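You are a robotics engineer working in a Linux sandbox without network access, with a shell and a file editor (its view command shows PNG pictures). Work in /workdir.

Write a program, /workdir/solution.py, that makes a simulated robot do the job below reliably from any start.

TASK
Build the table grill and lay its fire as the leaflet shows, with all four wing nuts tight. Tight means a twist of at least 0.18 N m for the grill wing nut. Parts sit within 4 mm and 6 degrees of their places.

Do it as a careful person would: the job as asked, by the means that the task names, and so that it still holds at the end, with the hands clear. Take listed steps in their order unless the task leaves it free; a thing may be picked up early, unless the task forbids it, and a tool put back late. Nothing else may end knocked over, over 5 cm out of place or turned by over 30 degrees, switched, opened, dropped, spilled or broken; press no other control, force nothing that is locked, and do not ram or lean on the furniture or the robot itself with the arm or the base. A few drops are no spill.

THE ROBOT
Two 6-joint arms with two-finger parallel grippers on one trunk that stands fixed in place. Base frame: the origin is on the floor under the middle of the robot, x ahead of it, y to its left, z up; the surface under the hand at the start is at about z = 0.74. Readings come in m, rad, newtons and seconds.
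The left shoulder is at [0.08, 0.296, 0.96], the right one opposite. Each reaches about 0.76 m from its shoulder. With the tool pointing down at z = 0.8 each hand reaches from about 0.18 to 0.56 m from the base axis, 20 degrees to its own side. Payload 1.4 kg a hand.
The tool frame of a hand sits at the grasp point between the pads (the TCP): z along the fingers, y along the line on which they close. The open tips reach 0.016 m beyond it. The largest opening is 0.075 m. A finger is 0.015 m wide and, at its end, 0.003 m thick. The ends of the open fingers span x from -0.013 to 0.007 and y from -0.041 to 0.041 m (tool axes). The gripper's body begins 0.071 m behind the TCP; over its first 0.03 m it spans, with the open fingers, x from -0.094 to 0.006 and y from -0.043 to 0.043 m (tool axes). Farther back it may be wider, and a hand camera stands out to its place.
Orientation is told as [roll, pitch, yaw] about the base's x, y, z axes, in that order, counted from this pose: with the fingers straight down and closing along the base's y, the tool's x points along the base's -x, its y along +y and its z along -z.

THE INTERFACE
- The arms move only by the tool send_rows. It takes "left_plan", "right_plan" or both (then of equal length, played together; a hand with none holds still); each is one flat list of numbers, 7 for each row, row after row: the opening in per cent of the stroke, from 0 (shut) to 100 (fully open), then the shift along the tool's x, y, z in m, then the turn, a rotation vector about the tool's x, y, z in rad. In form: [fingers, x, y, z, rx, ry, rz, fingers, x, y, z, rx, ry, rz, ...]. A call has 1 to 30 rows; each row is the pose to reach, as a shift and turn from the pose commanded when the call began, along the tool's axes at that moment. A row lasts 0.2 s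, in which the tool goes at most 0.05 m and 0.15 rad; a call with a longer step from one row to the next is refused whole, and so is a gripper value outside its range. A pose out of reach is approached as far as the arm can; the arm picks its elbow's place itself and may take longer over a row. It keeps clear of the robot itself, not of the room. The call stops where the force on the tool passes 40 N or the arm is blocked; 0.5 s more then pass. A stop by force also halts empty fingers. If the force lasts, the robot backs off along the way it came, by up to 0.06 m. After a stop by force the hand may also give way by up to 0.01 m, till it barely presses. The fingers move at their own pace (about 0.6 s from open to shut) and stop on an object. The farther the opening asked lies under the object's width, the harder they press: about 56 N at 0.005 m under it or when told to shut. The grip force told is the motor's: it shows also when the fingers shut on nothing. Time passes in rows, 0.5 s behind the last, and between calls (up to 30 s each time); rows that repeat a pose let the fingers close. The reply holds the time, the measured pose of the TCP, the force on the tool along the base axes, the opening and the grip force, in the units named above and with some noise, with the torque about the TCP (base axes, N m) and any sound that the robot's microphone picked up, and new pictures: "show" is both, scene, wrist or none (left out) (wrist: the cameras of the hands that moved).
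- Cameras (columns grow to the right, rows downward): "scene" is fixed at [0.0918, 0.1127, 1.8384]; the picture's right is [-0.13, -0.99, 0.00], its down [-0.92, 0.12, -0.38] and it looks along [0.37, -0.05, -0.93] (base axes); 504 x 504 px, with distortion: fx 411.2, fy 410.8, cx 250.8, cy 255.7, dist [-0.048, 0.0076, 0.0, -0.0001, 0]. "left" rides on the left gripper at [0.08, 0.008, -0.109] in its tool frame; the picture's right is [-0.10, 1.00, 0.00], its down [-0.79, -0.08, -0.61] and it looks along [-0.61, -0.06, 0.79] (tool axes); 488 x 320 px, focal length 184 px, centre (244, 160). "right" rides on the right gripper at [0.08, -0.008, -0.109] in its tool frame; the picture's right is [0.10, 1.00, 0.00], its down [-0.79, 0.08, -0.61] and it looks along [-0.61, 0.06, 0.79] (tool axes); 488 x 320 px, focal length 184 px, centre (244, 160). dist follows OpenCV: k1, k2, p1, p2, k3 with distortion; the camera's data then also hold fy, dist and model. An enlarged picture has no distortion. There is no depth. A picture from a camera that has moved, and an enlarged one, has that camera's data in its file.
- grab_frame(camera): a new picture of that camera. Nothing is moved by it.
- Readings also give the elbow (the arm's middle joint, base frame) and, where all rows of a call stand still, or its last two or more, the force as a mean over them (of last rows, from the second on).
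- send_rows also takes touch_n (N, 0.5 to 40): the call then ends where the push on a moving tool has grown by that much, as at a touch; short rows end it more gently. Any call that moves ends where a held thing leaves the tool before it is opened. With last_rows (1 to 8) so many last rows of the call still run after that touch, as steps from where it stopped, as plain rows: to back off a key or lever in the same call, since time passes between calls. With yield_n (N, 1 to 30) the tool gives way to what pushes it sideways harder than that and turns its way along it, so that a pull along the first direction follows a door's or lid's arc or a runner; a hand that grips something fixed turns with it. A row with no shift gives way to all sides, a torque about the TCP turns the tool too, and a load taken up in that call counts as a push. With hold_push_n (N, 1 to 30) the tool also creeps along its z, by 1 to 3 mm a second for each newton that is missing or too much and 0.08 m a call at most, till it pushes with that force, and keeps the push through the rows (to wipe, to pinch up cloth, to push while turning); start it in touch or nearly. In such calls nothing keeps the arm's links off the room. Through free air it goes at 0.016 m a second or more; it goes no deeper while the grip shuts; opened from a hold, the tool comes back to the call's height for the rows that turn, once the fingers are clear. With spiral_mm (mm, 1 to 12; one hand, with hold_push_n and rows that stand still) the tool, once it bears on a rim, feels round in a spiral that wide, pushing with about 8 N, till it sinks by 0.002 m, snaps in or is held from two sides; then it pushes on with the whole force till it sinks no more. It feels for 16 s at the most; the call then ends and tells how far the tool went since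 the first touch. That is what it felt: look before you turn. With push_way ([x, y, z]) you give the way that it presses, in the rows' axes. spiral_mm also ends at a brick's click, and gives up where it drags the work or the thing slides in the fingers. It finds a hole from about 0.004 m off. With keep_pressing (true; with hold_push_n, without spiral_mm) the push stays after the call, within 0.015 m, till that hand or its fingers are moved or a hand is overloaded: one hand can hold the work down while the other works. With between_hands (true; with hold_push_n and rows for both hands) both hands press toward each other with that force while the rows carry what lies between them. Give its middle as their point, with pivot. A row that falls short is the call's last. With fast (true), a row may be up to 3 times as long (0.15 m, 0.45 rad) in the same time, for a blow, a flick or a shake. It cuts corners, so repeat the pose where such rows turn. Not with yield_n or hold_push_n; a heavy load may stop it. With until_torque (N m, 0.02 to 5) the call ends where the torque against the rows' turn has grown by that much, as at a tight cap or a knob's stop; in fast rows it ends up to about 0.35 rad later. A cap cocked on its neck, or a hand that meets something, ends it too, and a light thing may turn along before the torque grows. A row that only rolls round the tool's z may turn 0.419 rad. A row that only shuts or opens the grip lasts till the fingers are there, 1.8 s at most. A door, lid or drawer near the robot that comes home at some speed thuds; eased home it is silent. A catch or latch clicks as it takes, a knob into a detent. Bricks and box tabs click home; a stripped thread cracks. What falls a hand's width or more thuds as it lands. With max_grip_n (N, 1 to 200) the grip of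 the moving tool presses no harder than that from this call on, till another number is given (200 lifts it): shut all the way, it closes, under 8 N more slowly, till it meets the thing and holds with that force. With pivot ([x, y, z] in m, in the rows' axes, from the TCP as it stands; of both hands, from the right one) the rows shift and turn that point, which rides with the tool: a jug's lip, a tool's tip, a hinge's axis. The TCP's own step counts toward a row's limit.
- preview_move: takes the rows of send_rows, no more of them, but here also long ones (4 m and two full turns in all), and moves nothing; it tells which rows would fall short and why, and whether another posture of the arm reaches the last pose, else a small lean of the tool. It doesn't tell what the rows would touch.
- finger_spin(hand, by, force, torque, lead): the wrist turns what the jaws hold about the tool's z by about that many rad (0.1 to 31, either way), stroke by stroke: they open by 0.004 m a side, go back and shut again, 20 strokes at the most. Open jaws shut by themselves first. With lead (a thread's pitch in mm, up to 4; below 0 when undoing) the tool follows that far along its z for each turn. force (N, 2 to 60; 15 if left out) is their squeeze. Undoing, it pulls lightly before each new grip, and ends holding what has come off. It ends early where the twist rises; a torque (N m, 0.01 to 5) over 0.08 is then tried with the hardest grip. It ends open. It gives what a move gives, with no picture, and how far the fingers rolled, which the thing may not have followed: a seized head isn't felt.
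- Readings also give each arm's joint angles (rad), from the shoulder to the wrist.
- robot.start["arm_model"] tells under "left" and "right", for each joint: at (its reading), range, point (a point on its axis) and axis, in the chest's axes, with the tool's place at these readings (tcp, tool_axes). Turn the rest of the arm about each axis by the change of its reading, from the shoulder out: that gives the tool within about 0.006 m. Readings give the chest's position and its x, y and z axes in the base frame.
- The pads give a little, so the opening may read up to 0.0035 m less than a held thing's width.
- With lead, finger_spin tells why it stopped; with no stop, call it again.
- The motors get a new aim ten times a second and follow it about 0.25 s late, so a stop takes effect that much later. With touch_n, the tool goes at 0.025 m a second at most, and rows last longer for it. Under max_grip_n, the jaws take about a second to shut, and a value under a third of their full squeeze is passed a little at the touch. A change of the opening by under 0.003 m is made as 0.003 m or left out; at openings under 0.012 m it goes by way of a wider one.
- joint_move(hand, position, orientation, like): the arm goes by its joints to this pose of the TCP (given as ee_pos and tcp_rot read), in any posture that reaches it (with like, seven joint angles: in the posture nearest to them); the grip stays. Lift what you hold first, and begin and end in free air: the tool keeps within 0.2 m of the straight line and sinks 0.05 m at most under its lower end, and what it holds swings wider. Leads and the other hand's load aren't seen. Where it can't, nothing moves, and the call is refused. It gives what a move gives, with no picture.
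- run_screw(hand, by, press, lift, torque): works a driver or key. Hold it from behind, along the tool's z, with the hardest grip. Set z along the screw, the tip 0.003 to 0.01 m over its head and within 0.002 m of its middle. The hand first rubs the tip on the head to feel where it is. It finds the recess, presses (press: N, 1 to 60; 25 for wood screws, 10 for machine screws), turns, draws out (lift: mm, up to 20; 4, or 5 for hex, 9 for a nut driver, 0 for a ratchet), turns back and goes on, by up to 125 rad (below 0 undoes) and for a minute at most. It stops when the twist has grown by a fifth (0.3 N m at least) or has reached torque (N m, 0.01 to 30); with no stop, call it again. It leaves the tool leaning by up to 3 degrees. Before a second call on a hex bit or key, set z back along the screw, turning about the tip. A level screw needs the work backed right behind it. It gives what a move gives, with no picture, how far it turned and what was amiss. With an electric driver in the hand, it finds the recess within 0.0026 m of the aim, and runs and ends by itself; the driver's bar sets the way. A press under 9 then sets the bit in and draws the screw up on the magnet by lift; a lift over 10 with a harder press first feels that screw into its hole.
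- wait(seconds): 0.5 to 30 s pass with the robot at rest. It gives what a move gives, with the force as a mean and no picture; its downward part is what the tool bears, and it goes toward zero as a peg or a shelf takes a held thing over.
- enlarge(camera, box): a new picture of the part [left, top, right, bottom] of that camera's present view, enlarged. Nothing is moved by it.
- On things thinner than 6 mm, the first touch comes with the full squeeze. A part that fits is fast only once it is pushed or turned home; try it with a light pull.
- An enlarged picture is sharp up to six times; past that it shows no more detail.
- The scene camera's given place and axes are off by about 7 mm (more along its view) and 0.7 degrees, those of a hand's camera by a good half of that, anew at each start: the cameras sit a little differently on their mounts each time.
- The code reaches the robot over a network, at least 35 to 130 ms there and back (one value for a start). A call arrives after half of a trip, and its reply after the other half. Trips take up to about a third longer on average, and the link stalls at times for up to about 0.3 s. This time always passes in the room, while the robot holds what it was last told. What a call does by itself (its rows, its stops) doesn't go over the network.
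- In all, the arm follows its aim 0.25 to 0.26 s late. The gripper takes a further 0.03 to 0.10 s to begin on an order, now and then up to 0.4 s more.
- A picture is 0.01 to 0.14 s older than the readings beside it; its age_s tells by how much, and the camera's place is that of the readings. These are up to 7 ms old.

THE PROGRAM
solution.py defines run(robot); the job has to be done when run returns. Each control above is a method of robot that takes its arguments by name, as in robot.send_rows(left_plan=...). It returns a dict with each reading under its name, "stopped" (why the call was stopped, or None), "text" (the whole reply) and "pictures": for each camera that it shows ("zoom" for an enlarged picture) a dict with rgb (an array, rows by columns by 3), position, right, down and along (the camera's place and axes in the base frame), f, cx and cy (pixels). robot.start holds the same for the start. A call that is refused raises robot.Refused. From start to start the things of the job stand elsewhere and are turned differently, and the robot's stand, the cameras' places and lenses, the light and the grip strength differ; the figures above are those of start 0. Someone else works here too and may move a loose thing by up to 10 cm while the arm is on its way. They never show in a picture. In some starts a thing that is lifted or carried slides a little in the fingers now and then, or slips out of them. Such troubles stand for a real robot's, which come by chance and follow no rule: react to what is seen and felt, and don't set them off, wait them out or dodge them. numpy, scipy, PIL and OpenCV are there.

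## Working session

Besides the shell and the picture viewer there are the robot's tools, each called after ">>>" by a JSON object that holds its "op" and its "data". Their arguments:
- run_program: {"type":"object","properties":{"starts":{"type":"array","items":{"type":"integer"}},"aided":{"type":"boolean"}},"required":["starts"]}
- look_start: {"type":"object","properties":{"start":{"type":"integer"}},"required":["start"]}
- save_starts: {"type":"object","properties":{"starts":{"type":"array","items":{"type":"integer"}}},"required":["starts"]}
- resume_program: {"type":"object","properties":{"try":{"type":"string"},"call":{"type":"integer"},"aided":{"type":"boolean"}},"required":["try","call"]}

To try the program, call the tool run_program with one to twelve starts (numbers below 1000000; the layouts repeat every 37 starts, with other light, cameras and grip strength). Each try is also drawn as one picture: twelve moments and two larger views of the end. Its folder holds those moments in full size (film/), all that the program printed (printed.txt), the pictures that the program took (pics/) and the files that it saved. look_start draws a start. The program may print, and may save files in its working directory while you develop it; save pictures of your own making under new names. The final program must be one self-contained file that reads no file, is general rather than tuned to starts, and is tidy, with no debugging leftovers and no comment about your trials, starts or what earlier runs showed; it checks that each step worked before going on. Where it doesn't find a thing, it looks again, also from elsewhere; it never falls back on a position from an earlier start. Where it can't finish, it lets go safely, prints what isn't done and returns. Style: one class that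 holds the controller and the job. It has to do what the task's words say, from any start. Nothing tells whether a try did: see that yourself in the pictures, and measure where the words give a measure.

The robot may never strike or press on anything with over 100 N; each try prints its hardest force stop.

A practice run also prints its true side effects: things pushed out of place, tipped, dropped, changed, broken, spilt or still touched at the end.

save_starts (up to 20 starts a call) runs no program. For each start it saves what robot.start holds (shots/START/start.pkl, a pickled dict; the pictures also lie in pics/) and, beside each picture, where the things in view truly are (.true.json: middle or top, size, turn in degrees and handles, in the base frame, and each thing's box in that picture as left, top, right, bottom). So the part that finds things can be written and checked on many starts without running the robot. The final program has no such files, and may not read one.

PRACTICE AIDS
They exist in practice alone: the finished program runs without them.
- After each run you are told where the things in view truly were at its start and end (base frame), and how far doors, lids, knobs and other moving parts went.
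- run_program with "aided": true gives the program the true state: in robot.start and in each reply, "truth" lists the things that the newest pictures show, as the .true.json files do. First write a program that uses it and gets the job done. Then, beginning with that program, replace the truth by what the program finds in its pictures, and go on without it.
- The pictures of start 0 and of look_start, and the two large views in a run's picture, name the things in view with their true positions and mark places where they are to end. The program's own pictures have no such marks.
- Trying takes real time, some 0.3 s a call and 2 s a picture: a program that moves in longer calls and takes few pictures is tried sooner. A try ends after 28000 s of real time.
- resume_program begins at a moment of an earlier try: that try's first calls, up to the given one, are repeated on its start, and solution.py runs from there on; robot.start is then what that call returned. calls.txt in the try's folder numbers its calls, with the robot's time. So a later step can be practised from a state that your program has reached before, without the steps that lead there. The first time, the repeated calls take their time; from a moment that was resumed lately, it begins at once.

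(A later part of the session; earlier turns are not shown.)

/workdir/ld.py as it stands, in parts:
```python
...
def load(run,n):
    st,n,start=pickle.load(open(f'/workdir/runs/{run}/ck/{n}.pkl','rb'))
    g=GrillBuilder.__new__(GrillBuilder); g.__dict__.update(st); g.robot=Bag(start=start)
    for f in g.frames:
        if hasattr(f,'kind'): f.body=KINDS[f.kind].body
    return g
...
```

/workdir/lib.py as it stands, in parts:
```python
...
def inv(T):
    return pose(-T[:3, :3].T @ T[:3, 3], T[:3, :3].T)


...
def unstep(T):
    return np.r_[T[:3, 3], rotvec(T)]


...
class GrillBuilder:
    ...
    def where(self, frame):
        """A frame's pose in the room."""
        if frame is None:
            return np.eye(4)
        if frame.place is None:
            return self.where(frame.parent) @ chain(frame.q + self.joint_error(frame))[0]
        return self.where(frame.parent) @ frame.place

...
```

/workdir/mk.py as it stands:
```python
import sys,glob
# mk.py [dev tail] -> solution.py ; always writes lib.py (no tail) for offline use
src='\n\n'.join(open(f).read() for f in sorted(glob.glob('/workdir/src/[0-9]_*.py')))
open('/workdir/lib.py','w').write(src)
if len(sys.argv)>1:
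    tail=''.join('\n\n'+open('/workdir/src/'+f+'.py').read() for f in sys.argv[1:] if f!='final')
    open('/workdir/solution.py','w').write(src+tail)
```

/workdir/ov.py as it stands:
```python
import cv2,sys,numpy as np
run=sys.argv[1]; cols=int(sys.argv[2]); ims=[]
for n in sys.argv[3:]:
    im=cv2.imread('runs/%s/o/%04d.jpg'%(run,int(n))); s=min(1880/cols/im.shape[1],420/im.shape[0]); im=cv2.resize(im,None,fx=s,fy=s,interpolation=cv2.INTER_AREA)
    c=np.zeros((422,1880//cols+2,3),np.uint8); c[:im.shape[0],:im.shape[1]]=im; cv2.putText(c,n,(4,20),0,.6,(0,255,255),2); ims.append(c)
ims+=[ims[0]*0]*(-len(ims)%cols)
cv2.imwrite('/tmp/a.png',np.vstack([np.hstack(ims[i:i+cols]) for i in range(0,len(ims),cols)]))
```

View /tmp/a.png

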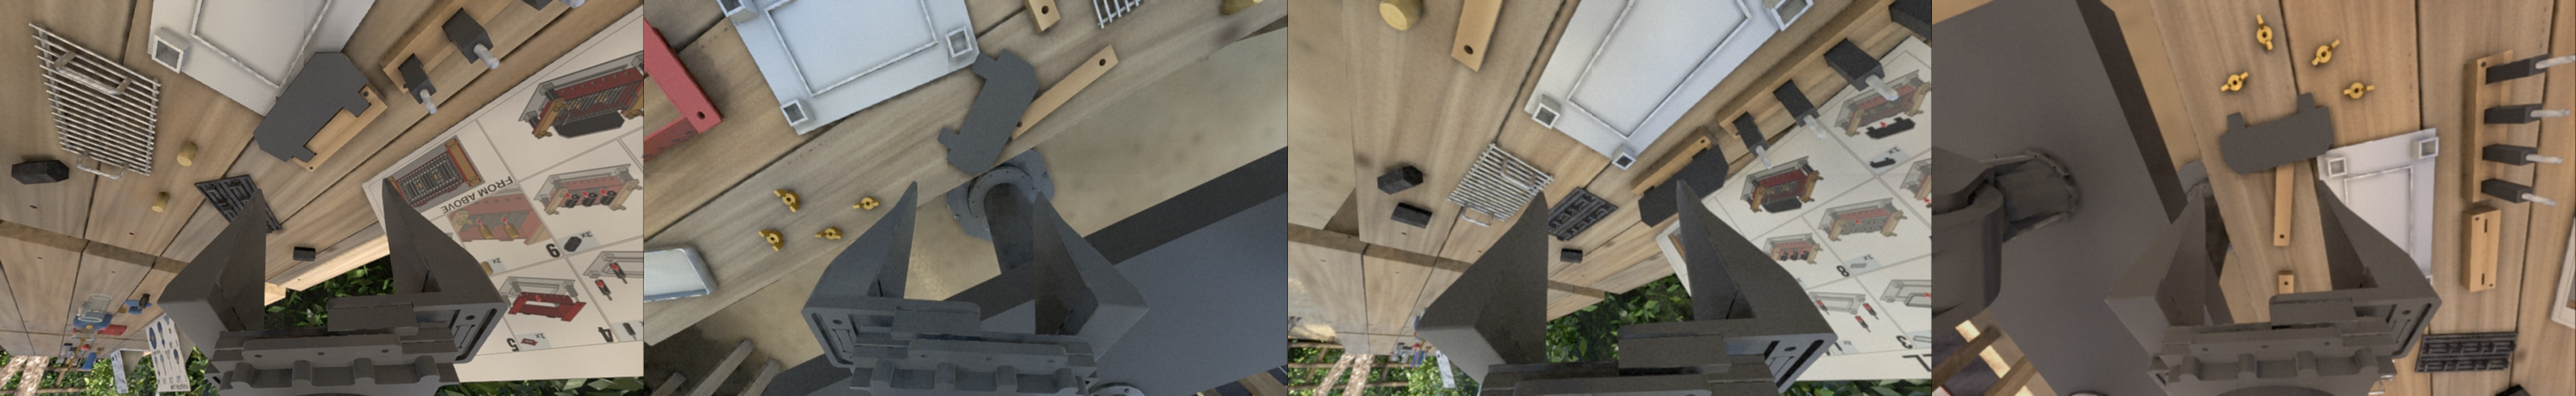

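View /tmp/b.png

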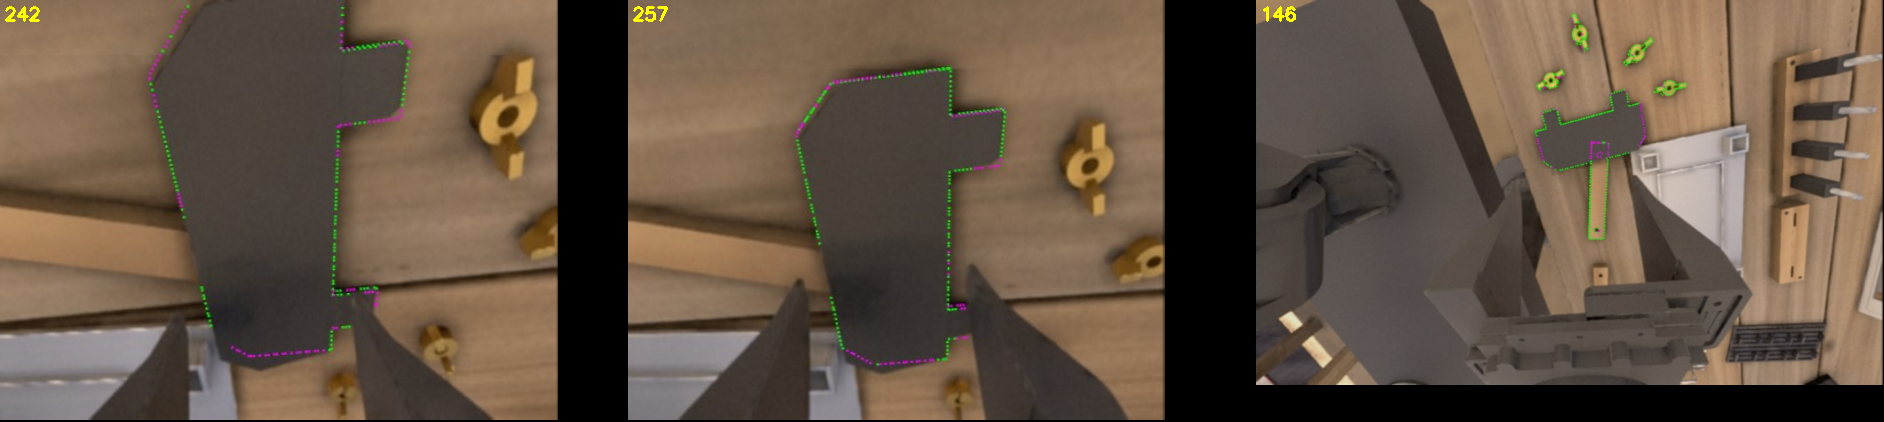

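```bash
cd /workdir && for r in 063_start43 063_start17 063_start45; do echo == $r; grep forced runs/$r/log.txt | head -24 | cut -c1-140; done; grep -n "def draw_up" -A32 /tmp/src_bak_061/8_work.py | tail -22
```

```text
== 063_start43
96 123s   forced [4. 0. 0.] z 821.4 off [  0.9  -1.6 -10.5] F [2.1, 2.6, -2.8] w 6.4 44.7
97 125s   forced [5.5 0.  0.4] z 821.7 off [  1.1  -1.4 -10.2] F [0.3, 0.4, -1.6] w 6.4 44.6
98 126s   forced [2.8 0.  0.8] z 822.0 off [ 0.7 -0.8 -9.9] F [10.4, 2.1, -4.2] w 6.4 44.5
99 127s   forced [3.6 0.  1.2] z 822.0 off [ 0.8 -0.9 -9.9] F [11.5, 2.3, -3.8] w 6.4 45.0
100 128s   forced [5.6 0.  1.6] z 822.7 off [ 1.5 -1.3 -9.3] F [10.4, 1.6, -4.6] w 6.4 45.1
101 130s   forced [3.1 0.  2. ] z 822.6 off [ 0.4 -0.7 -9.4] F [-2.7, 0.2, -4.6] w 6.4 45.3
102 131s   forced [3.1 0.  2.4] z 823.0 off [ 0.7 -0.7 -9. ] F [-0.9, 1.0, -4.2] w 6.4 44.8
103 132s   forced [5.6 0.  2.8] z 823.7 off [ 1.5 -0.9 -8.2] F [0.8, 1.5, -4.3] w 6.4 45.2
104 133s   forced [3.5 0.  3.2] z 824.4 off [ 1.2 -0.2 -7.5] F [18.4, 3.9, -8.0] w 6.2 44.0
105 134s   forced [2.8 0.  3.6] z 823.7 off [ 0.8 -0.5 -8.2] F [3.5, 2.3, -4.2] w 6.2 44.0
106 136s   forced [5.5 0.  4. ] z 824.4 off [ 1.7 -0.8 -7.5] F [9.0, 2.1, -5.4] w 6.2 44.7
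107 137s   forced [4.  0.  4.4] z 824.8 off [ 1.1 -0.2 -7.2] F [17.5, 4.1, -6.9] w 6.4 45.1
108 138s   forced [2.6 0.  4.8] z 824.6 off [ 0.7 -0.3 -7.4] F [4.6, 1.3, -5.7] w 6.4 45.3
109 139s   forced [5.2 0.  5.2] z 825.1 off [ 1.5 -0.8 -6.9] F [5.4, 2.1, -6.0] w 6.4 45.3
110 141s   forced [4.4 0.  5.6] z 825.5 off [ 1.1 -0.2 -6.4] F [10.6, 2.2, -9.8] w 6.4 44.6
111 142s   forced [2.4 0.  6. ] z 825.3 off [ 0.7  0.  -6.6] F [3.3, 2.2, -7.7] w 6.4 45.1
112 143s   forced [4.9 0.  6.4] z 826.6 off [ 1.5 -0.1 -5.3] F [13.5, 3.8, -8.9] w 6.2 44.8
113 144s   forced [4.8 0.  6.8] z 826.4 off [ 1.2 -0.3 -5.5] F [7.4, 3.2, -8.3] w 6.2 43.9
114 146s   forced [2.4 0.  7.2] z 825.6 off [ 0.4  0.4 -6.3] F [-5.7, 0.6, -8.1] w 6.2 44.2
115 147s   forced [4.5 0.  7.6] z 826.6 off [ 1.2 -0.2 -5.3] F [1.5, 1.3, -9.0] w 6.2 44.3
189 285s   forced [-0.  -0.  -0.9] z 767.4 off [1.3 1.1 4.9] F [-7.0, 0.5, 5.2] w 0.0 0.0
190 289s   forced [-1.1  0.5 -1.7] z 765.8 off [ 4.5 -2.8  3.3] F [4.5, 0.2, 0.9] w 0.0 0.0
233 371s   forced [-0.  -0.  -0.9] z 776.3 off [11.4  1.5 19. ] F [-7.2, 0.4, 6.1] w 0.0 0.0
234 376s   forced [-1.1  0.5 -1.8] z 768.6 off [13.1 -2.3 11.2] F [5.7, -1.5, 1.2] w 0.0 0.0
== 063_start17
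140 159s   forced [2.1 0.  0. ] z 826.7 off [  0.4   1.4 -10.6] F [-1.4, -1.1, -3.9] w 8.2 9.5
141 160s   forced [2.8 0.  0.4] z 826.9 off [  0.7   1.2 -10.4] F [3.5, -0.7, -2.5] w 8.2 9.8
142 161s   forced [1.5 0.  0.8] z 827.8 off [ 0.3  0.1 -9.5] F [14.7, -1.5, -4.6] w 8.2 9.1
143 163s   forced [1.9 0.  1.2] z 827.7 off [-0.2  1.3 -9.6] F [0.4, 0.3, -6.3] w 7.0 41.1
144 164s   forced [2.9 0.  1.6] z 828.1 off [-0.   1.2 -9.2] F [4.3, 0.7, -5.2] w 6.7 39.2
145 166s   forced [1.6 0.  2. ] z 828.5 off [-0.6  0.  -8.8] F [13.2, -0.9, -7.2] w 6.5 37.5
146 168s   forced [1.6 0.  2.4] z 828.0 off [-0.4  1.2 -9.3] F [9.3, -0.5, -3.9] w 6.2 37.2
147 169s   forced [2.9 0.  2.8] z 828.3 off [-0.1  0.9 -9. ] F [6.6, -1.2, -3.8] w 6.2 37.5
148 170s   forced [1.8 0.  3.2] z 828.8 off [-0.6 -0.3 -8.5] F [16.6, -1.0, -4.6] w 6.2 37.4
149 172s   forced [1.5 0.  3.6] z 829.1 off [-0.1  1.1 -8.2] F [0.4, 0.4, -7.2] w 6.2 37.5
150 173s   forced [2.9 0.  4. ] z 829.3 off [ 0.1  0.8 -8. ] F [12.0, -0.4, -5.7] w 6.2 37.7
151 175s   forced [2.1 0.  4.4] z 829.8 off [-0.2  0.3 -7.5] F [6.5, 0.3, -8.7] w 6.2 36.9
152 176s   forced [1.3 0.  4.8] z 829.4 off [-1.  -0.7 -8. ] F [12.4, -1.2, -5.6] w 6.2 36.8
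153 178s   forced [2.7 0.  5.2] z 829.6 off [ 0.1  1.6 -7.8] F [0.0, 1.5, -7.0] w 6.2 36.6
154 179s   forced [2.3 0.  5.6] z 830.2 off [-0.   0.9 -7.2] F [9.7, 1.0, -7.5] w 6.2 36.8
155 180s   forced [1.3 0.  6. ] z 830.0 off [-0.5  0.2 -7.4] F [0.2, 2.1, -7.7] w 6.2 36.1
156 182s   forced [2.5 0.  6.4] z 830.7 off [-0.2  0.5 -6.7] F [9.8, 0.3, -7.5] w 6.2 36.2
157 183s   forced [2.5 0.  6.8] z 830.6 off [ 0.2  1.7 -6.7] F [-0.3, 2.3, -8.5] w 6.2 37.0
158 185s   forced [1.3 0.  7.2] z 831.0 off [-0.7 -0.  -6.3] F [1.9, 1.9, -9.8] w 6.2 36.9
159 186s   forced [2.3 0.  7.6] z 831.6 off [-0.   1.  -5.7] F [0.0, 2.6, -9.8] w 6.2 36.6
187 226s   forced [2.  0.  0.1] z 830.6 off [-1.   1.1 -9.8] F [3.7, -0.7, -6.3] w 7.7 33.3
188 227s   forced [2.7 0.  0.5] z 831.4 off [-0.7  0.5 -9. ] F [12.1, -0.8, -7.1] w 7.4 32.7
189 228s   forced [1.4 0.  0.8] z 830.9 off [-1.3  0.5 -9.5] F [18.6, -0.8, -5.0] w 7.2 31.4
190 229s   forced [1.8 0.  1.3] z 830.8 off [-1.5  0.2 -9.6] F [7.4, 0.4, -5.2] w 7.2 31.2
== 063_start45
81 111s   forced [2.9 0.  0. ] z 830.4 off [  1.8  -2.8 -10.1] F [-4.4, 0.1, -5.6] w 5.6 16.5
82 112s   forced [4.  0.  0.4] z 832.3 off [ 2.5 -2.4 -8.1] F [1.2, 0.1, -4.3] w 5.7 16.5
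83 114s   forced [2.  0.  0.8] z 834.4 off [ 0.5 -0.4 -6. ] F [9.7, 2.7, -4.0] w 5.6 15.9
84 115s   forced [2.6 0.  1.2] z 837.6 off [ 1.8 -1.3 -2.8] F [2.0, 0.6, -3.0] w 5.6 16.5
85 116s   forced [4.1 0.  1.6] z 838.4 off [ 2.7 -1.1 -2. ] F [7.7, 1.8, -2.3] w 5.6 16.2
86 117s   forced [2.3 0.  2. ] z 838.0 off [ 1.1 -0.3 -2.5] F [-1.6, -0.2, -4.5] w 5.6 15.7
87 117s   forced [2.3 0.  2.4] z 841.3 off [ 2.1 -0.5  0.8] F [9.5, 2.0, -4.4] w 5.6 16.3
90 121s   forced [0. 0. 1.] z 846.9 off [-8.9  2.7 -6.6] F [-1.7, 0.8, -3.0] w 1.9 50.9
91 122s   forced [0.5 0.  2.5] z 866.5 off [ 8.5  1.8 13. ] F [-5.6, -0.9, -2.0] w 1.9 50.6
61-
62-        One that is taken aslant from a stand would jam there, so it is held lightly and pressed upright till it is
63-        nearly out.
64-        """
65-        arm, part, squeeze = plan.arm, plan.part, KINDS[plan.part.kind].squeeze
66-        stood = part.parent not in (None, self.plate)
67-        across = self.where(part)[:3, 1] * np.sign((plan.take - plan.hold)[1, 2].round(3))
68-        lightly = stood and across.any()
69-        self.approach(plan, (0.022, 0.0) if plan.opening > plan.width + 0.015 else (0.026, 0.014, 0.0))
70-        self.grasp(plan, 15 if lightly else squeeze)
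71-        part.seat, level = None, self.where(arm.tool)[2, 3]
72-        if lightly:
73-            upright = across * min(0.18 * self.reply[f"{arm.name}_grip_force"], 4)
74-            self.draw_up(arm, level + 0.015, [UP * 0.4 * n + upright * (1 + 0.4 * np.sin(2 * n)) for n in range(20)])
75-            self.drive(arm, [arm.joints.q], learn=0)
76-            self.set_fingers(arm, 0, max_grip_n=squeeze)
77-        if stood:
78-            self.draw_up(arm, level + 0.025, [UP * (1 + 1.5 * n) + across * 0.5 * n * (n % 2) for n in range(14)])
79-        for _ in range(3 if stood else 1):
80-            self.withdraw(arm, 0.02 if stood else HOVER, learn=0.8)
81-            if abs(self.reply[f"{arm.name}_ft_torque"][2]) < 0.3:  # a twist shows that one end is still caught
82-                break
```

```bash
cd /workdir && for r in $(ls runs | grep -E '^0(5[0-9]|6[01])'); do awk -v r=$r '/PLAN shield/{p=($0!~/lean -?0.00/); if(p){line=$0; n=0}} p&&/forced/{n++; last=$0} p&&/held|TROUBLE/{split(line,a," "); m=line; sub(/.*cost/,"",m); sub(/seat.*pad/,"",m); sub(/yaws.*lean/,"",m); print r,a[6],m,"n="n, substr($0,index($0,$3),60); p=0}' runs/$r/log.txt 2>/dev/null; done; grep -n forced runs/061_start54/log.txt | tail -12 | cut -c1-140
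```

```text
050_start8 right  19.9  [12.  0. 75.] tilt 45  0.27 from [626.9 -50.2] n=1 TROUBLE shield RuntimeError('the shield slipped out of the f
051_start8 right  19.9  [12.  0. 75.] tilt 45  0.27 from [626.9 -50.2] n=10 held [ 1.1  0.1  0.   0.5 24.1  2.5] w1.9
052_start10 right  11.4  [ 0.  0. 75.] tilt -38  -0.18 from [631.5 -63.4] n=7 held [ 1.  -0.1  0.3  5.2 -3.5  4.7] w2.3
052_start6 left  17.0  [-24.   0.  75.] tilt -30  0.27 from [624.3  -9.9] n=16 held [  1.4  -0.2  -0.   -2.  -22.8  -1.7] w2.3
059_start17 left  10.4  [ 0.  0. 75.] tilt -22  0.27 from [634.3 100.7] n=31 held [  0.7  -0.7  -0.3 -23.7  -5.1  10. ] w3.6
060_start27 right  9.9  [ 0.  0. 75.] tilt -30  -0.09 from [ 582.3 -111.7] n=4 held [ 1.6  0.1 -1.6  1.5 17.1  1.2] w2.3
061_start45 right  20.9  [12.  0. 75.] tilt 45  0.27 from [630.6 -52.4] n=10 held [ 1.   0.2 -0.3 -7.  44.   2. ] w2.2
061_start45 right  24.1  [ 0.  0. 75.] tilt 53  0.27 from [631.4 -52.8] n=0 TROUBLE shield RuntimeError('the shield is not where it was'
061_start54 left  12.3  [ 0.  0. 75.] tilt -22  0.27 from [634.2  96.6] n=14 TROUBLE shield RuntimeError('the shield slipped out of the f
1302:1707 1902s   forced [ 1.3 -0.   0.8] z 829.3 off [ -0.6   2.  -12.5] F [-3.5, 1.5, -8.4] w 6.0 36.9
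1303:1708 1904s   forced [ 1.7 -0.   1.2] z 829.1 off [ -0.8   0.5 -12.7] F [-4.5, 1.0, -6.6] w 6.0 36.7
1304:1709 1905s   forced [ 2.7 -0.   1.6] z 830.3 off [  0.2   2.4 -11.5] F [11.0, -1.0, -7.8] w 6.0 37.2
1305:1710 1907s   forced [ 1.5 -0.   2. ] z 830.3 off [ -1.   -0.5 -11.5] F [9.5, 0.4, -8.1] w 6.0 37.6
1306:1711 1908s   forced [ 1.5 -0.   2.4] z 830.5 off [ -0.    2.4 -11.3] F [7.6, -0.6, -7.1] w 6.4 18.6
1307:1712 1909s   forced [ 2.7 -0.   2.8] z 831.0 off [ -0.1   1.6 -10.8] F [-6.4, 1.5, -7.8] w 6.4 19.2
1308:1713 1910s   forced [ 1.7 -0.   3.2] z 831.4 off [ -0.2   1.8 -10.4] F [0.2, 1.4, -7.2] w 6.4 18.6
1309:1714 1912s   forced [ 1.3 -0.   3.6] z 831.0 off [ -0.2   2.2 -10.8] F [-2.9, 1.1, -6.4] w 6.4 18.6
1310:1715 1913s   forced [ 2.6 -0.   4. ] z 833.2 off [ 0.1  2.3 -8.6] F [8.5, 0.7, -8.5] w 6.4 18.2
1311:1716 1914s   forced [ 1.9 -0.   4.4] z 832.1 off [-0.5  0.9 -9.7] F [-3.1, 1.2, -6.9] w 6.4 17.8
1312:1717 1915s   forced [ 1.2 -0.   4.8] z 832.9 off [ 0.1  3.5 -8.9] F [1.0, 0.1, -7.9] w 6.2 17.3
1313:1718 1916s   forced [ 2.5 -0.   5.2] z 839.5 off [ 0.7  1.  -2.3] F [-5.2, 1.5, -6.9] w 6.4 15.6
```

```bash
cd /workdir && grep forced runs/059_start17/log.txt | tail -19 | cut -c1-130; echo;  grep forced runs/063_start17/log.txt | sed -n '25,40p' | cut -c1-130; sed -n '206,216p' /dev/null; awk '$1>=206&&$1<=214' runs/063_start17/calls.log | cut -c1-200;  awk '$1>=93&&$1<=97' runs/063_start43/calls.log | cut -c1-260; awk '$1>=137&&$1<=145' runs/063_start17/calls.log | cut -c1-260; cat src/dev_x11.py | cut -c1-220
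```

```text
2263 2380s   forced [1.4 0.  4.8] z 830.1 off [ 0.9  0.5 -8.5] F [2.1, -1.2, -9.5] w 6.7 18.2
2264 2381s   forced [2.8 0.  5.2] z 830.7 off [ 1.2  0.5 -7.9] F [3.1, -1.2, -8.3] w 6.7 18.2
2265 2382s   forced [2.4 0.  5.6] z 831.2 off [ 1.2 -0.1 -7.4] F [1.7, -1.1, -8.9] w 6.7 17.9
2266 2383s   forced [1.3 0.  6. ] z 832.0 off [ 0.8 -0.7 -6.6] F [2.6, -0.2, -10.0] w 6.7 17.5
2267 2385s   forced [2.6 0.  6.4] z 832.5 off [ 1.3 -0.6 -6.1] F [1.6, -1.2, -9.4] w 6.7 17.0
2268 2386s   forced [2.6 0.  6.8] z 833.2 off [ 1.3 -0.9 -5.4] F [0.8, -0.8, -9.2] w 6.7 17.4
2269 2387s   forced [1.3 0.  7.2] z 839.2 off [ 0.3 -5.3  0.6] F [-11.6, 0.5, -9.7] w 6.2 16.1
2272 2391s   forced [0. 0. 1.] z 839.1 off [-0.3 -0.7 -9.5] F [-4.2, 0.4, -7.2] w 4.6 59.7
2273 2392s   forced [0.5 0.  2.5] z 840.0 off [ 0.1 -0.7 -8.6] F [-0.5, -2.0, -7.9] w 4.3 60.0
2274 2393s   forced [0. 0. 4.] z 840.2 off [-0.  -0.9 -8.4] F [-9.6, 0.5, -10.6] w 4.3 59.9
2275 2394s   forced [1.5 0.  5.5] z 840.9 off [ 0.5 -0.5 -7.7] F [12.5, -2.7, -6.2] w 4.3 60.1
2276 2396s   forced [0. 0. 7.] z 842.3 off [-0.  -0.9 -6.3] F [6.2, -1.9, -10.6] w 4.3 59.9
2277 2397s   forced [2.5 0.  8.5] z 843.2 off [ 0.9 -0.6 -5.4] F [9.5, -1.8, -11.4] w 4.3 60.2
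2278 2398s   forced [ 0.  0. 10.] z 843.7 off [-0.1 -1.1 -4.9] F [8.9, -4.0, -12.9] w 4.3 60.0
2279 2400s   forced [ 3.5  0.  11.5] z 844.7 off [ 1.  -0.8 -3.9] F [1.2, -1.3, -14.8] w 4.3 59.6
2280 2401s   forced [ 0.  0. 13.] z 845.0 off [ 0.1 -1.5 -3.6] F [8.7, -1.2, -13.2] w 4.3 60.0
2281 2402s   forced [ 4.5  0.  14.5] z 845.7 off [ 0.9 -0.9 -2.9] F [-6.8, -0.6, -17.4] w 4.1 60.3
2282 2403s   forced [ 0.  0. 16.] z 846.2 off [-0.7 -1.8 -2.4] F [-1.3, -1.7, -18.6] w 4.1 59.8
2283 2405s   forced [ 5.5  0.  17.5] z 848.2 off [ 1.1 -1.  -0.4] F [5.7, -4.6, -21.7] w 4.1 59.1

191 231s   forced [2.8 0.  1.7] z 830.8 off [-1.2  0.8 -9.7] F [-5.2, 0.8, -6.4] w 7.2 31.0
192 232s   forced [1.5 0.  2. ] z 830.9 off [-1.6  0.3 -9.5] F [1.0, 1.1, -6.5] w 7.2 30.9
193 234s   forced [1.6 0.  2.4] z 830.9 off [-1.6  0.6 -9.5] F [-1.7, 1.7, -7.5] w 7.2 30.8
194 235s   forced [2.8 0.  2.9] z 831.1 off [-1.4  0.8 -9.3] F [-4.9, 0.9, -8.3] w 7.2 30.8
195 237s   forced [1.8 0.  3.3] z 831.8 off [-1.4  0.4 -8.7] F [6.4, -0.3, -7.2] w 7.2 31.1
196 238s   forced [1.4 0.  3.6] z 831.6 off [-1.6  0.3 -8.8] F [-4.5, 1.8, -8.0] w 7.2 31.1
197 240s   forced [2.7 0.  4.1] z 832.1 off [-1.1  0.9 -8.4] F [1.0, 0.3, -6.8] w 7.2 30.6
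198 241s   forced [2.  0.  4.5] z 832.0 off [-1.6 -0.2 -8.4] F [2.0, 1.4, -6.2] w 7.0 30.2
199 242s   forced [1.3 0.  4.8] z 832.4 off [-1.2  0.9 -8. ] F [9.9, 0.4, -7.1] w 7.0 30.4
200 244s   forced [2.6 0.  5.3] z 832.7 off [-1.1  0.7 -7.7] F [4.1, 0.2, -7.0] w 7.0 29.6
201 245s   forced [2.2 0.  5.7] z 833.1 off [-1.3  0.8 -7.3] F [7.3, 0.8, -7.8] w 7.0 30.2
202 246s   forced [1.2 0.  6. ] z 833.0 off [-1.8  0.  -7.5] F [7.3, 0.0, -7.2] w 7.0 30.3
203 248s   forced [2.4 0.  6.5] z 833.7 off [-0.9  1.1 -6.7] F [11.2, -1.3, -7.9] w 7.0 29.8
204 249s   forced [2.4 0.  6.9] z 832.9 off [-1.5  1.  -7.5] F [-10.2, 1.9, -9.7] w 7.0 30.3
205 250s   forced [1.2 0.  7.2] z 834.5 off [-1.8 -0.4 -5.9] F [15.3, -1.1, -11.1] w 7.0 29.9
206 252s   forced [2.2 0.  7.7] z 833.8 off [-1.3  1.3 -6.7] F [-7.8, 2.6, -9.3] w 7.0 29.6
206 251.9 send_rows {'left_plan': 3} None [-7.8, 2.6, -9.3] [-0.01, 0.37, -0.98] 0.007 29.6 ["left joints allow a turn about the tool's z of: [0.698, -0.175]"]
207 253.3 send_rows {'left_plan': 4} None [1.7, -0.5, -7.9] [-0.27, 0.54, -0.67] 0.0065 27.0 ["left joints allow a turn about the tool's z of: [0.698, -0.175]"]
208 260.9 send_rows {'left_plan': 30} None [2.8, -3.6, -0.7] [-0.1, -0.02, 0.07] 0.0026 13.5 ["left joints allow a turn about the tool's z of: [1.396, -2.793]"]
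209 264.3 send_rows {'left_plan': 14} None [-2.7, 4.7, -0.3] [-0.04, -0.01, -0.06] 0.0026 12.9 ["left joints allow a turn about the tool's z of: [0.349, -3.84]"]
210 265.2 joint_move {'hand': 'left'} None [-1.1, 3.4, 1.7] [0.01, 0.14, 0.0] 0.0024 13.2 []
213 267.6 send_rows {'left_plan': 7} None [2.4, -0.9, 4.9] [0.09, 0.05, 0.04] 0.0026 14.1 ["left joints allow a turn about the tool's z of: [0.349, -3.84]"]
214 268.4 send_rows {'left_plan': 1} None [-1.2, 2.4, -0.5] [-0.06, -0.09, 0.01] 0.0026 12.9 ["left joints allow a turn about the tool's z of: [0.349, -3.84]"]
93 119.5 joint_move {'hand': 'right'} None [4.8, 0.2, -0.2] [-0.02, 0.04, 0.02] 0.0228 0.0 []
94 120.3 send_rows {'right_plan': 1} None [2.5, 1.0, -1.4] [0.08, 0.02, 0.01] 0.0228 0.0 ["right joints allow a turn about the tool's z of: [0.0, -0.873]"]
95 122.2 send_rows {'right_plan': 1, 'max_grip_n': 15} None [-1.0, 0.8, 0.1] [0.18, 0.72, 1.75] 0.0064 44.6 ["right joints allow a turn about the tool's z of: [0.0, -0.873]"]
96 123.4 send_rows {'right_plan': 3} None [2.1, 2.6, -2.8] [0.05, 0.87, 1.69] 0.0064 44.7 ["right joints allow a turn about the tool's z of: [0.0, -0.873]"]
97 124.6 send_rows {'right_plan': 3} None [0.3, 0.4, -1.6] [-0.1, 0.71, 1.63] 0.0064 44.6 ["right joints allow a turn about the tool's z of: [0.0, -0.873]"]
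137 154.9 send_rows {'left_plan': 1} None [11.0, -0.9, -0.2] [0.08, 0.12, -0.03] 0.0226 0.0 ["left joints allow a turn about the tool's z of: [0.698, -0.175]"]
138 155.8 send_rows {'left_plan': 1} None [11.3, -2.2, -1.2] [0.09, -0.02, 0.0] 0.0226 0.0 ["left joints allow a turn about the tool's z of: [0.698, 0.0]"]
139 157.4 send_rows {'left_plan': 1, 'max_grip_n': 15} None [2.7, -0.5, -0.6] [-0.03, 0.14, -0.41] 0.0084 11.6 ["left joints allow a turn about the tool's z of: [0.698, 0.0]"]
140 158.7 send_rows {'left_plan': 3} None [-1.4, -1.1, -3.9] [-0.06, 0.26, -0.39] 0.0082 9.5 ["left joints allow a turn about the tool's z of: [0.698, -0.175]"]
141 159.9 send_rows {'left_plan': 3} None [3.5, -0.7, -2.5] [0.0, 0.04, -0.41] 0.0082 9.8 ["left joints allow a turn about the tool's z of: [0.698, 0.0]"]
142 161.3 send_rows {'left_plan': 3} None [14.7, -1.5, -4.6] [-0.05, 0.15, -0.34] 0.0082 9.1 ["left joints allow a turn about the tool's z of: [0.698, 0.0]"]
143 163.1 send_rows {'left_plan': 3} None [0.4, 0.3, -6.3] [-0.49, 0.78, -1.44] 0.007 41.1 ["left joints allow a turn about the tool's z of: [0.698, 0.0]"]
144 164.4 send_rows {'left_plan': 3} None [4.3, 0.7, -5.2] [-0.2, 0.67, -1.36] 0.0067 39.2 ["left joints allow a turn about the tool's z of: [0.698, 0.0]"]
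145 166.0 send_rows {'left_plan': 4} None [13.2, -0.9, -7.2] [-0.21, 0.68, -1.41] 0.0065 37.5 ["left joints allow a turn about the tool's z of: [0.698, 0.0]"]
def snap(d,arm,tag):
    T=d.where(arm.tool); v=d.picture_of(d.scene,apply(T,np.array([[0,0,.03],[0,0,-.25],[.1,0,-.1],[-.1,0,-.1]])),0.03,zoom=4)
    overlay(v,[],'o/%s_%04d.jpg'%(tag,v.n))
    v=d.picture(arm.camera,((0,0),(488,320)),1.01); overlay(v,[],'o/%sh_%04d.jpg'%(tag,v.n))
def trial(d,part,arm,point,lean,roll,press,length,pics=False):
    P=apply(d.where(part),np.array(point)*MM); w=(P-arm.foot[:3,3])*(1,1,0); w/=norm(w)
    tool=pressing(P,np.arctan2(w[1],w[0]),lean,roll)
    if leeway(d.posture(arm,np.array([tool,raised(tool,.025)]))).min()<0.02: d.log('TRIAL no reach',point,lean,roll); return
    c=hand_clearance(raised(tool,.004),0,d.cloud())
    if c<0: d.log('TRIAL no room',point,lean,roll,c); return
    plan=Bag(arm=arm,part=part,take=inv(d.where(part))@tool,opening=0)
    d.approach(plan,(0.006,)); a=d.where(part); s=d.where(arm.tool); tool=raised(a@plan.take,-.003)
    for share in (0,.4,1): d.move(arm,tool,.15,learn=0,force=-UP*press*share)
    if pics: snap(d,arm,'a')
    d.move(arm,pose(-w*length)@tool,.15,learn=0,force=(-w*.5*np.sign(length)-UP)*press)
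    if pics: snap(d,arm,'b')
    F=d.reply[arm.name+'_contact_force'],d.reply[arm.name+'_ft_torque']
    d.drive(arm,[arm.joints.q],learn=0); m=(d.where(arm.tool)-s)[:3,3]
    d.withdraw(arm,.03); part.place=pose(m*(.5,.5,0))@part.place
    d.doubt(part,spread_of((12,12,0),(0,0,120)),pose(turn=part.place[:3,:3].T)); f=d.look(arm.camera,part,.03)
    d.log('TRIAL',part.kind,point,lean,round(roll,1),press,'hand %.0f z %.0f part %.0f score %.2f'%(-m@w*1000,m[2]*1000,-(d.where(part)-a)[:3,3]@w*1000,f.score),F)
def body(d):
    d.prepare(); arm=d.arms[1]; g=d.all('grate')[0]
    log=sorted(d.all('log'),key=lambda t:abs(d.distance(t.place[:3,3])-.56))[0]
    for part,z in ((g,5),(log,27.7)):
      for lean,roll,press,l in ((.6,0,12,.02),(.5,PI/2,12,.02),(.5,PI/2,7,.02),(.5,0,7,.02),(.2,PI/2,12,.02))[:5 if part is g else 4]:
        try: trial(d,part,arm,(0,0,z),lean,roll,min(press,9) if part is log else press,l*(1 if part is g else .7))
        except RuntimeError as e: d.log('TRIAL',e); break
def run(robot): dev_run(robot,body,900)
```

```bash
cd /workdir && grep -v nudge runs/063_start54/log.txt | awk '$1<=90' | grep -E 'plate|tool|stand|scan|FORGET|rack|bowl|pan' | cut -c1-130 | head -50; python3 - <<'EOF'
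from ld import *
for r,n in (('063_start54',118),('062_start54',87)):
    g=load(r,n)
    print([(t.kind,g.where(t)[:3,3]*1000) for t in g.things if t.kind in('plate','shield stand','leg stand','bowl','handle')],[unstep(inv(a.foot)@a.base.place)*1000 for a in g.arms])
EOF
```

```text
10 9s    see plate 10 0.88 687 [-0.2  0.4  2.1  1.  -2.3  0.4] m0.4
10 9s    see bowl 12 0.85 535 [ 2.  -0.3 -3.3 -0.   1.8  0.3] m1.0
10 9s    see rack 13 0.86 1050 [-0.  -2.5 -8.9  0.8 -1.9  0.3] m2.3
10 9s    see pan 15 0.72 286 [ 0.  -0.1  0.2  0.4 -0.1 -1.8] m0.1
10 9s    see leg stand 16 0.68 320 [ 0.   0.1 -1.2 -0.3 -0.6  1.6] m0.4
14 29s    see left tool 0.56 182 [-0.3  1.7  1.8  0.  -1.3 -1.6] m0.8
16 30s    see left tool 0.38 203 [ 0.   0.1 -0.   1.3 -1.9  1.3] m0.5
18 31s    see left tool 0.45 207 [ 0.1  0.  -0.   0.7 -2.7 -0.3] m0.6
22 36s    see plate 10 0.43 705 [ -2.9   0.6  -3.8  10.7 -16.1  -6.4] m0.6
28 38s    see plate 10 0.55 689 [-1.1 -2.   2.1 35.7 35.   6.2] m1.6
28 38s    see plate 10 0.83 653 [-2.5 -0.5 -0.3  5.5  0.2 -0. ] m0.3
33 48s    see right tool 0.52 186 [ 0.4 -0.1  3.  -0.3 -0.3  1.2] m0.8
35 50s    see right tool 0.38 205 [ 0.1  0.  -0.   0.8 -2.5 -0.6] m0.6
37 51s    see right tool 0.44 207 [ 0.1  0.  -0.1  0.1 -2.1  0.5] m0.5
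37 51s   scan [632.5 264.6]
44 58s    see plate 10 0.78 526 [-0.1  0.1  0.5  0.7 -2.6  0.9] m0.2
44 58s    see leg stand 16 0.55 497 [ 0.9  4.6 -0.4  0.3 -4.7 40.3] m2.8
44 58s   scan [ 600. -100.]
51 69s    see rack 13 0.46 1499 [  4.1  -1.1  -4.2  25.7 -37.3  19.8] m1.4
51 69s FORGET log 24 [ 522.7 -206.3  740. ]
51 69s   scan [ 600. -360.]
57 73s FORGET log 25 [ 502.6 -351.4  740. ]
57 73s   scan [ 420. -360.]
63 79s   scan [ 250. -360.]
69 83s   scan [ 250. -100.]
75 87s   scan [ 420. -100.]
81 91s    see rack 13 0.81 1233 [ 0.1 -0.1 -0.2  2.1 -0.3  0.6] m0.2
81 91s   scan [420. 180.]
88 101s    see plate 10 0.90 578 [-2.4  0.6 -3.   7.5  0.4 -2.6] m1.1
88 101s FORGET handle 21 [344.6 165.5 740. ]
88 101s FORGET nut 26 [321.4 259.6 740. ]
88 101s FORGET nut 27 [313.3 321.4 740. ]
88 101s FORGET lighter 30 [347.6  66.9 740. ]
88 101s   scan [250. 180.]
[('plate', array([496.2, 214.1, 740. ])), ('leg stand', array([634.6, 263.7, 740. ])), ('handle', array([351.1, 190. , 740. ])), ('handle', array([409.3, 387.1, 740. ])), ('bowl', array([730.8, 610.6, 740. ]))] [array([ -2.3,   3.2,  -0.6,   0.1, -10.1,   6.2]), array([ 2.8, -0.3, -0.3, -1.5, -8.9,  0.6])]
[('plate', array([491.6, 179.3, 740. ])), ('bowl', array([750.4, 557.6, 740. ])), ('leg stand', array([632.9, 263.5, 740. ])), ('handle', array([345.5, 164.9, 740. ])), ('handle', array([416.7, 357. , 740. ])), ('shield stand', array([635.2,  94. , 740. ]))] [array([-2.4, -0.1, -0.9,  1.4, -4.3, -1.1]), array([  4. ,   0.4,  -0. ,  -2.1, -11.3,   0. ])]
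```

```bash
cd /workdir && python3 ov.py 063_start54 4 10 22 28 44; grep -n "^def " src/3_vision.py; sed -n '/^def align/,/^def [a-z_]*(/p' src/3_vision.py
```

```text
7:def view_of(tiles):
25:def told_pose(picture):
30:def halved(view):
35:def project(view, points):
40:def unscreened(points, screens):
49:def visible_edges(view, body, T, screens=(), gap=4.0):
62:def edge_profiles(view, points, tangent, T, reach):
85:def peaks_of(strength):
93:def refine(peaks, slope, guess, widths):
106:def coarse_step(view, points, tangent, T, spread):
134:def align(view, items, start, spread, screens=(), gap=4.0):
170:def tint_of(rgb):
175:def layer(view, eye, picture, z, area, cell):
184:def table_tint(view, eye, mask):
192:def likeness(tints, colour):
197:def edge_field(tints):
207:def outline(view, points):
211:def covered(view, screens):
224:def likely_spots(view, eye, name, rest, area, mask, wood, count):
269:def contrast(view, name, T, mask, wood):
284:def exposure(view, name, T, screens):
292:def recognise(view, eye, name, screens, area=WORK_AREA, rest=np.eye(4), count=6, askew=False):
def align(view, items, start, spread, screens=(), gap=4.0):
    """Move a frame (given in the camera's) till the edges of the items in it match the picture.

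    Items are (body, pose in the frame); spread (6 x 6) maps unit normal numbers to likely steps of the frame.
    """
    T, moved = start, np.zeros(6)
    for widths in (None, (2.5, 2, 1.5, 1.5, 1.2, 1.2), (1.2, 1, 0.8, 0.8, 0.8)):
        points, tangent = [], []
        for i, (body, place) in enumerate(items):
            others = [(b, T @ p, -0.00015) for j, (b, p) in enumerate(items) if j != i]
            index = visible_edges(view, body, T @ place, [*others, *screens], gap)
            points.append(apply(place, body.points[index]))
            tangent.append(body.tangent[index] @ place[:3, :3].T)
        points, tangent = np.vstack(points), np.vstack(tangent)
        if len(points) < 12:
            return Bag(T=start, score=0.0, points=points[:0], fits=points[:0, 0], moved=moved * 0)
        if widths is None:
            moved = coarse_step(view, points, tangent, T, spread)
        else:
            strength, slope = edge_profiles(view, points, tangent, T, 7)
            (offset, merit), slope = peaks_of(strength), slope @ spread
            moved, fits, information = refine((offset + (slope @ moved)[:, None], merit), slope, moved, widths)
        T = start @ step(spread @ moved)
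    return Bag(T=T, score=float(fits.mean()), points=points, fits=fits, moved=moved, information=information)


# ---------------------------------------------------------------- finding things on the table

WORK_AREA = np.array([(0.13, -0.62), (0.84, 0.74)])
SWEEP = np.array([(0.6, -0.1), (0.6, -0.36), (0.42, -0.36), (0.25, -0.36), (0.25, -0.1), (0.42, -0.1),
                  (0.42, 0.18), (0.25, 0.18), (0.25, 0.46), (0.42, 0.46), (0.6, 0.46), (0.6, 0.18)])
ASKEW = spread_of((4, 4, 6), 150)
LOOKALIKES = {"bowl": [flat(0, 0, 0, PI)], "leg stand": [flat(x, 0, 0) for x in (0.044, -0.044)],
              "leaflet": [flat(0, y, 0) for y in (0.045, -0.045, 0.09, -0.09)]}


def tint_of(rgb):
```

View /tmp/a.png

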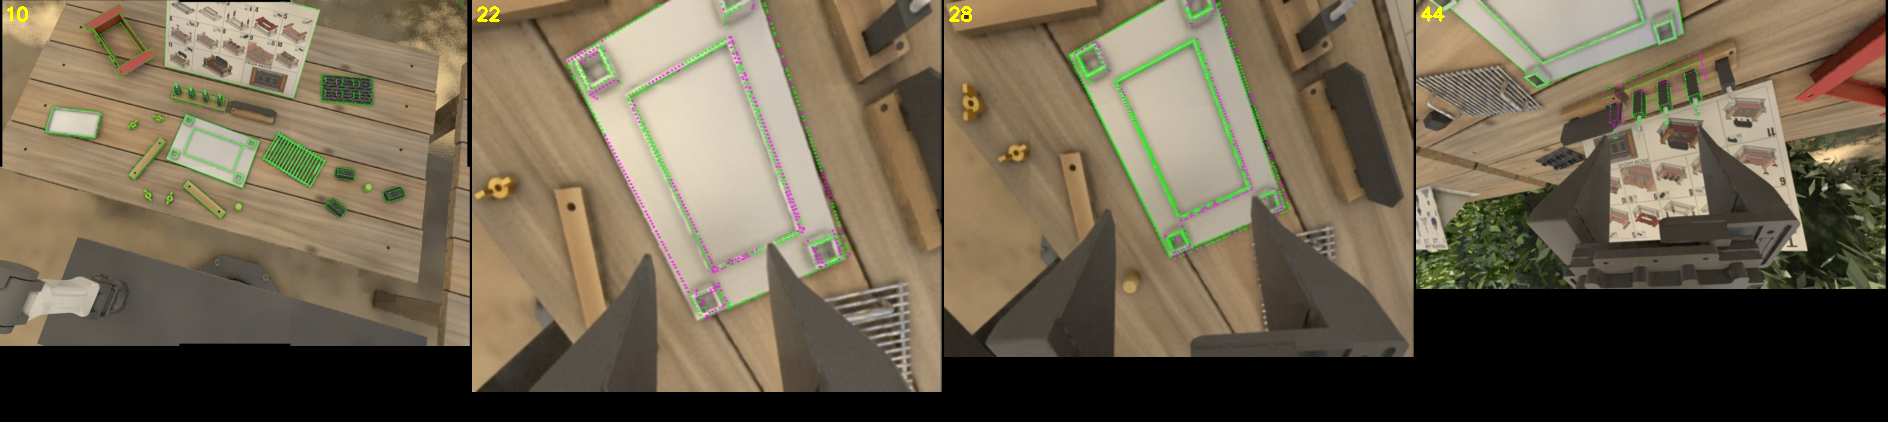

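```bash
cd /workdir && sed -n '106,133p;207,311p' src/3_vision.py; grep -E "scan|ADOPT|prepared" runs/063_start54/log.txt | awk '$1>=88' | cut -c1-120
```

```text
def coarse_step(view, points, tangent, T, spread):
    """Search the three ways in which the likely steps move the picture most."""
    pick = np.linspace(0, len(points) - 1, min(len(points), 260)).astype(int)
    points, tangent = points[pick], tangent[pick]
    slope = edge_profiles(view, points, tangent, T, 1)[1] @ spread
    _, sizes, ways = np.linalg.svd(slope / np.sqrt(len(slope)), full_matrices=False)
    for _ in range(4):
        if np.prod(np.maximum(sizes[:3], 1)) > 300:
            view, sizes = halved(view), sizes / 2
    strength, slope = edge_profiles(view, points, tangent, T, min(4.5 * norm(sizes) + 4, 120))
    peaks, slope = peaks_of(strength), slope @ spread
    merit = cv2.GaussianBlur(cv2.dilate(peaks[1].astype(np.float32), np.ones((1, 5))), (0, 0), 2, sigmaY=1e-3)
    axes = [np.linspace(-3, 3, 2 * int(2.5 * s) + 1) if s > 0.4 else [0.0] for s in np.minimum(sizes[:3], 20)]
    grid = np.stack(np.meshgrid(*axes, indexing="ij"), -1).reshape(-1, 3)
    grid = (grid[norm(grid) <= 3.3] @ ways[:3]).astype(np.float32)
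    scores = np.zeros(len(grid), np.float32)
    for row, move in zip(merit, (slope / PITCH).astype(np.float32)):
        scores += row.take((grid @ move + len(row) / 2).astype(np.int32), mode="clip")
    scores = scores / len(merit) - 0.004 * norm(grid) ** 2
    found = []
    for _ in range(min(8, len(grid))):
        guess = grid[scores.argmax()]
        scores[norm((grid - guess) @ ways.T * sizes) < 2.5] = -1
        guess, fit, _ = refine(peaks, slope, guess, (3, 2.5, 2, 2, 1.5, 1.5, 1.2, 1.2))
        found.append((fit.mean() - 0.004 * guess @ guess, guess))
    return max(found, key=lambda pair: pair[0])[1]


def outline(view, points):
    return cv2.convexHull(project(view, points).clip(-1e4, 1e4).astype(np.int32))


def covered(view, screens):
    """The pixels that the screens cover, or that are blank."""
    mask = np.uint8(view.rgb.max(2) < 1)
    for body, place, _ in screens:
        for corners in body.solids:
            seen = apply(place, corners)
            front, back = seen[seen[:, 2] > 0.02], seen[seen[:, 2] <= 0.02, None]
            cuts = front + (back - front) * (front[:, 2:] - 0.02) / (front - back)[..., 2:]
            if len(front):
                cv2.fillConvexPoly(mask, outline(view, np.r_[front, cuts.reshape(-1, 3)]), 1)
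    return cv2.dilate(mask, np.ones((5, 5))) > 0


def likely_spots(view, eye, name, rest, area, mask, wood, count):
    """Poses at which a kind of thing, lying in its rest pose on the table, agrees best with the view."""
    body = KINDS[name].looks
    radius = norm(apply(rest, body.box)[:, :2]).max()
    cell = max(0.002, radius / 45)
    above = Bag(f=1000.0, centre=np.zeros(2) + 500, size=np.zeros(2) + 1000)
    index = visible_edges(above, body, pose((0, 0, 1), (PI, 0, 0)) @ rest, gap=2)
    index = index[abs(body.tangent[index] @ rest[2, :3]) < 0.3]
    index = np.random.default_rng(0).permutation(index)[:70]
    edges, tangent = apply(rest, body.points[index]), body.tangent[index] @ rest[:3, :3].T
    inner = apply(rest, body.inner[:24])
    bounds = area + np.array([[-1], [1]]) * (radius + 2 * cell)
    pixels = cell * view.f / norm(eye[:3, 3] - (*area.mean(0), TABLE))
    tints = tint_of(cv2.GaussianBlur(view.rgb, (0, 0), 0.35 * pixels)) - wood
    tints[mask] = np.nan
    levels = [(points[:, 2] / (2 * cell)).round().astype(int) for points in (edges, inner)]
    fields = {k: edge_field(layer(view, eye, tints, TABLE + 2 * cell * k, bounds, cell)) for k in set(levels[0])}
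    alike = likeness(tints, KINDS[name].colour)
    colours = {k: np.nan_to_num(layer(view, eye, alike, TABLE + 2 * cell * k, bounds, cell)) for k in set(levels[1])}
    rows, columns = ((area[1] - area[0]) / cell).astype(int)

    def window(picture, point):
        i, j = ((point[:2] + area[0] - bounds[0]) / cell).round().astype(int)
        return picture[i:i + rows, j:j + columns]

    period = KINDS[name].period if rest[2, 2] > 0.99 else 2 * PI
    yaws = np.linspace(-period / 2, period / 2, int(period * radius / (1.8 * cell)) + 1, endpoint=False)
    best, best_yaw = np.full((rows, columns), -1, np.float32), np.zeros((rows, columns), np.float32)
    for yaw in yaws[abs(yaws) < 0.6] if name == "leaflet" else yaws:
        turn = flat(0, 0, 0, yaw)
        phases = np.exp(-2j * (np.arctan2(tangent[:, 1], tangent[:, 0]) + yaw)).astype(np.complex64)
        edge = sum(window(fields[k], p) * phase for k, p, phase in zip(levels[0], apply(turn, edges), phases)).real
        colour = sum(window(colours[k], p) for k, p in zip(levels[1], apply(turn, inner)))
        score = edge / len(edges) * (0.25 + colour / len(inner))
        best_yaw[score > best] = yaw
        best = np.maximum(best, score)
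    spots, near = [], int(max(0.008, radius / 6) / cell)
    for _ in range(count):
        i, j = np.unravel_index(best.argmax(), best.shape)
        if best[i, j] > 0.08:
            spots.append(flat(*(area[0] + cell * np.array((i, j))), TABLE, best_yaw[i, j]) @ rest)
        best[max(i - near, 0):i + near + 1, max(j - near, 0):j + near + 1] = -1
    return spots


def contrast(view, name, T, mask, wood):
    """How much more the colour of a kind shows on its outline at T (camera frame) than round it."""
    this = KINDS[name]
    corners = outline(view, apply(T, np.vstack(this.looks.solids)))[:, 0].astype(float)
    rim = np.vstack([corners + (np.roll(corners, 1, 0) - corners) * share for share in (0.25, 0.5, 0.75)])
    outward = rim - corners.mean(0)
    rim += outward / (norm(outward)[:, None] + 1e-9) * (2 + 0.005 * view.f / T[2, 3])
    shares = []
    for pixels in (project(view, apply(T, this.looks.inner)), rim):
        u, v = pixels[((pixels >= 0) & (pixels < view.size - 1)).all(1)].round().astype(int).T
        alike = likeness(tint_of(view.rgb[v, u]) - wood, this.colour)[~mask[v, u]]
        shares.append(alike.sum() / max(len(alike), 0.7 * len(pixels)))
    return shares[0] - 0.7 * shares[1]


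def exposure(view, name, T, screens):
    """Whether the view shows enough of a kind of thing at T (camera frame) to know it by (0 to 1)."""
    points = apply(T, KINDS[name].looks.inner)
    pixels = project(view, points)
    share = np.mean(((pixels > 0) & (pixels < view.size)).all(1) & unscreened(points, screens))
    return min(share / (0.45 if name == "leaflet" else 0.7), 1)


def recognise(view, eye, name, screens, area=WORK_AREA, rest=np.eye(4), count=6, askew=False):
    """Merits and poses of the places where the view may show a kind of thing; screens are the known things.

    One that is askew need not be level, and may lie over these.
    """
    mask, found = covered(view, screens), []
    wood = table_tint(view, eye, mask)
    if askew:
        mask = covered(view, [screen for screen in screens if (eye @ screen[1])[2, 3] > TABLE + 0.1])
    spots = likely_spots(view, eye, name, rest, area, mask, wood, count)
    if name in LOOKALIKES and rest[2, 2] > 0.9:
        spots = [spot @ other for spot in spots[:3] for other in (np.eye(4), *LOOKALIKES[name])]
    spread = spread_of((4, 10 if name == "leaflet" else 4, 1.5), (5, 5, 50 if name == "plate" else 100))
    spread = carry(inv(rest)) @ np.diag(ASKEW if askew else spread)
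    for spot in spots:
        fit = Bag(T=inv(eye) @ spot)
        for _ in range(2 if askew else 1):
            fit = align(view, [(KINDS[name].looks, np.eye(4))], fit.T, spread, screens)
        found.append((fit.score * (0.5 + contrast(view, name, fit.T, mask, wood)), eye @ fit.T))
    return sorted(found, key=lambda pair: -pair[0])
88 101s ADOPT handle [353.3 190.8 740.2] up [ -0.  -0. 100.] 
88 101s ADOPT nut [323.9 283.5 739.9] up [  0.  -0. 100.] 
88 101s ADOPT nut [311.9 344.9 739.9] up [ -0.   0. 100.] 
88 101s ADOPT lighter [363.3  91.9 740.1] up [  0.  -0. 100.] 
88 101s   scan [250. 180.]
94 106s   scan [250. 460.]
100 110s   scan [420. 460.]
106 114s ADOPT handle [410.7 387.5 740.1] up [  0.  -0. 100.] 
106 114s ADOPT nut [536.1 404.9 740. ] up [  0.   0. 100.] 
106 114s   scan [600. 460.]
112 120s ADOPT bowl [732.  610.1 739.8] up [ -0.1   0.1 100. ] 
112 120s ADOPT nut [490.9 469.3 740. ] up [  0.  -0. 100.] 
112 120s   scan [600. 180.]
118 124s == CHECKPOINT prepared {'shield stand': 1} real 161 cpu 30
```

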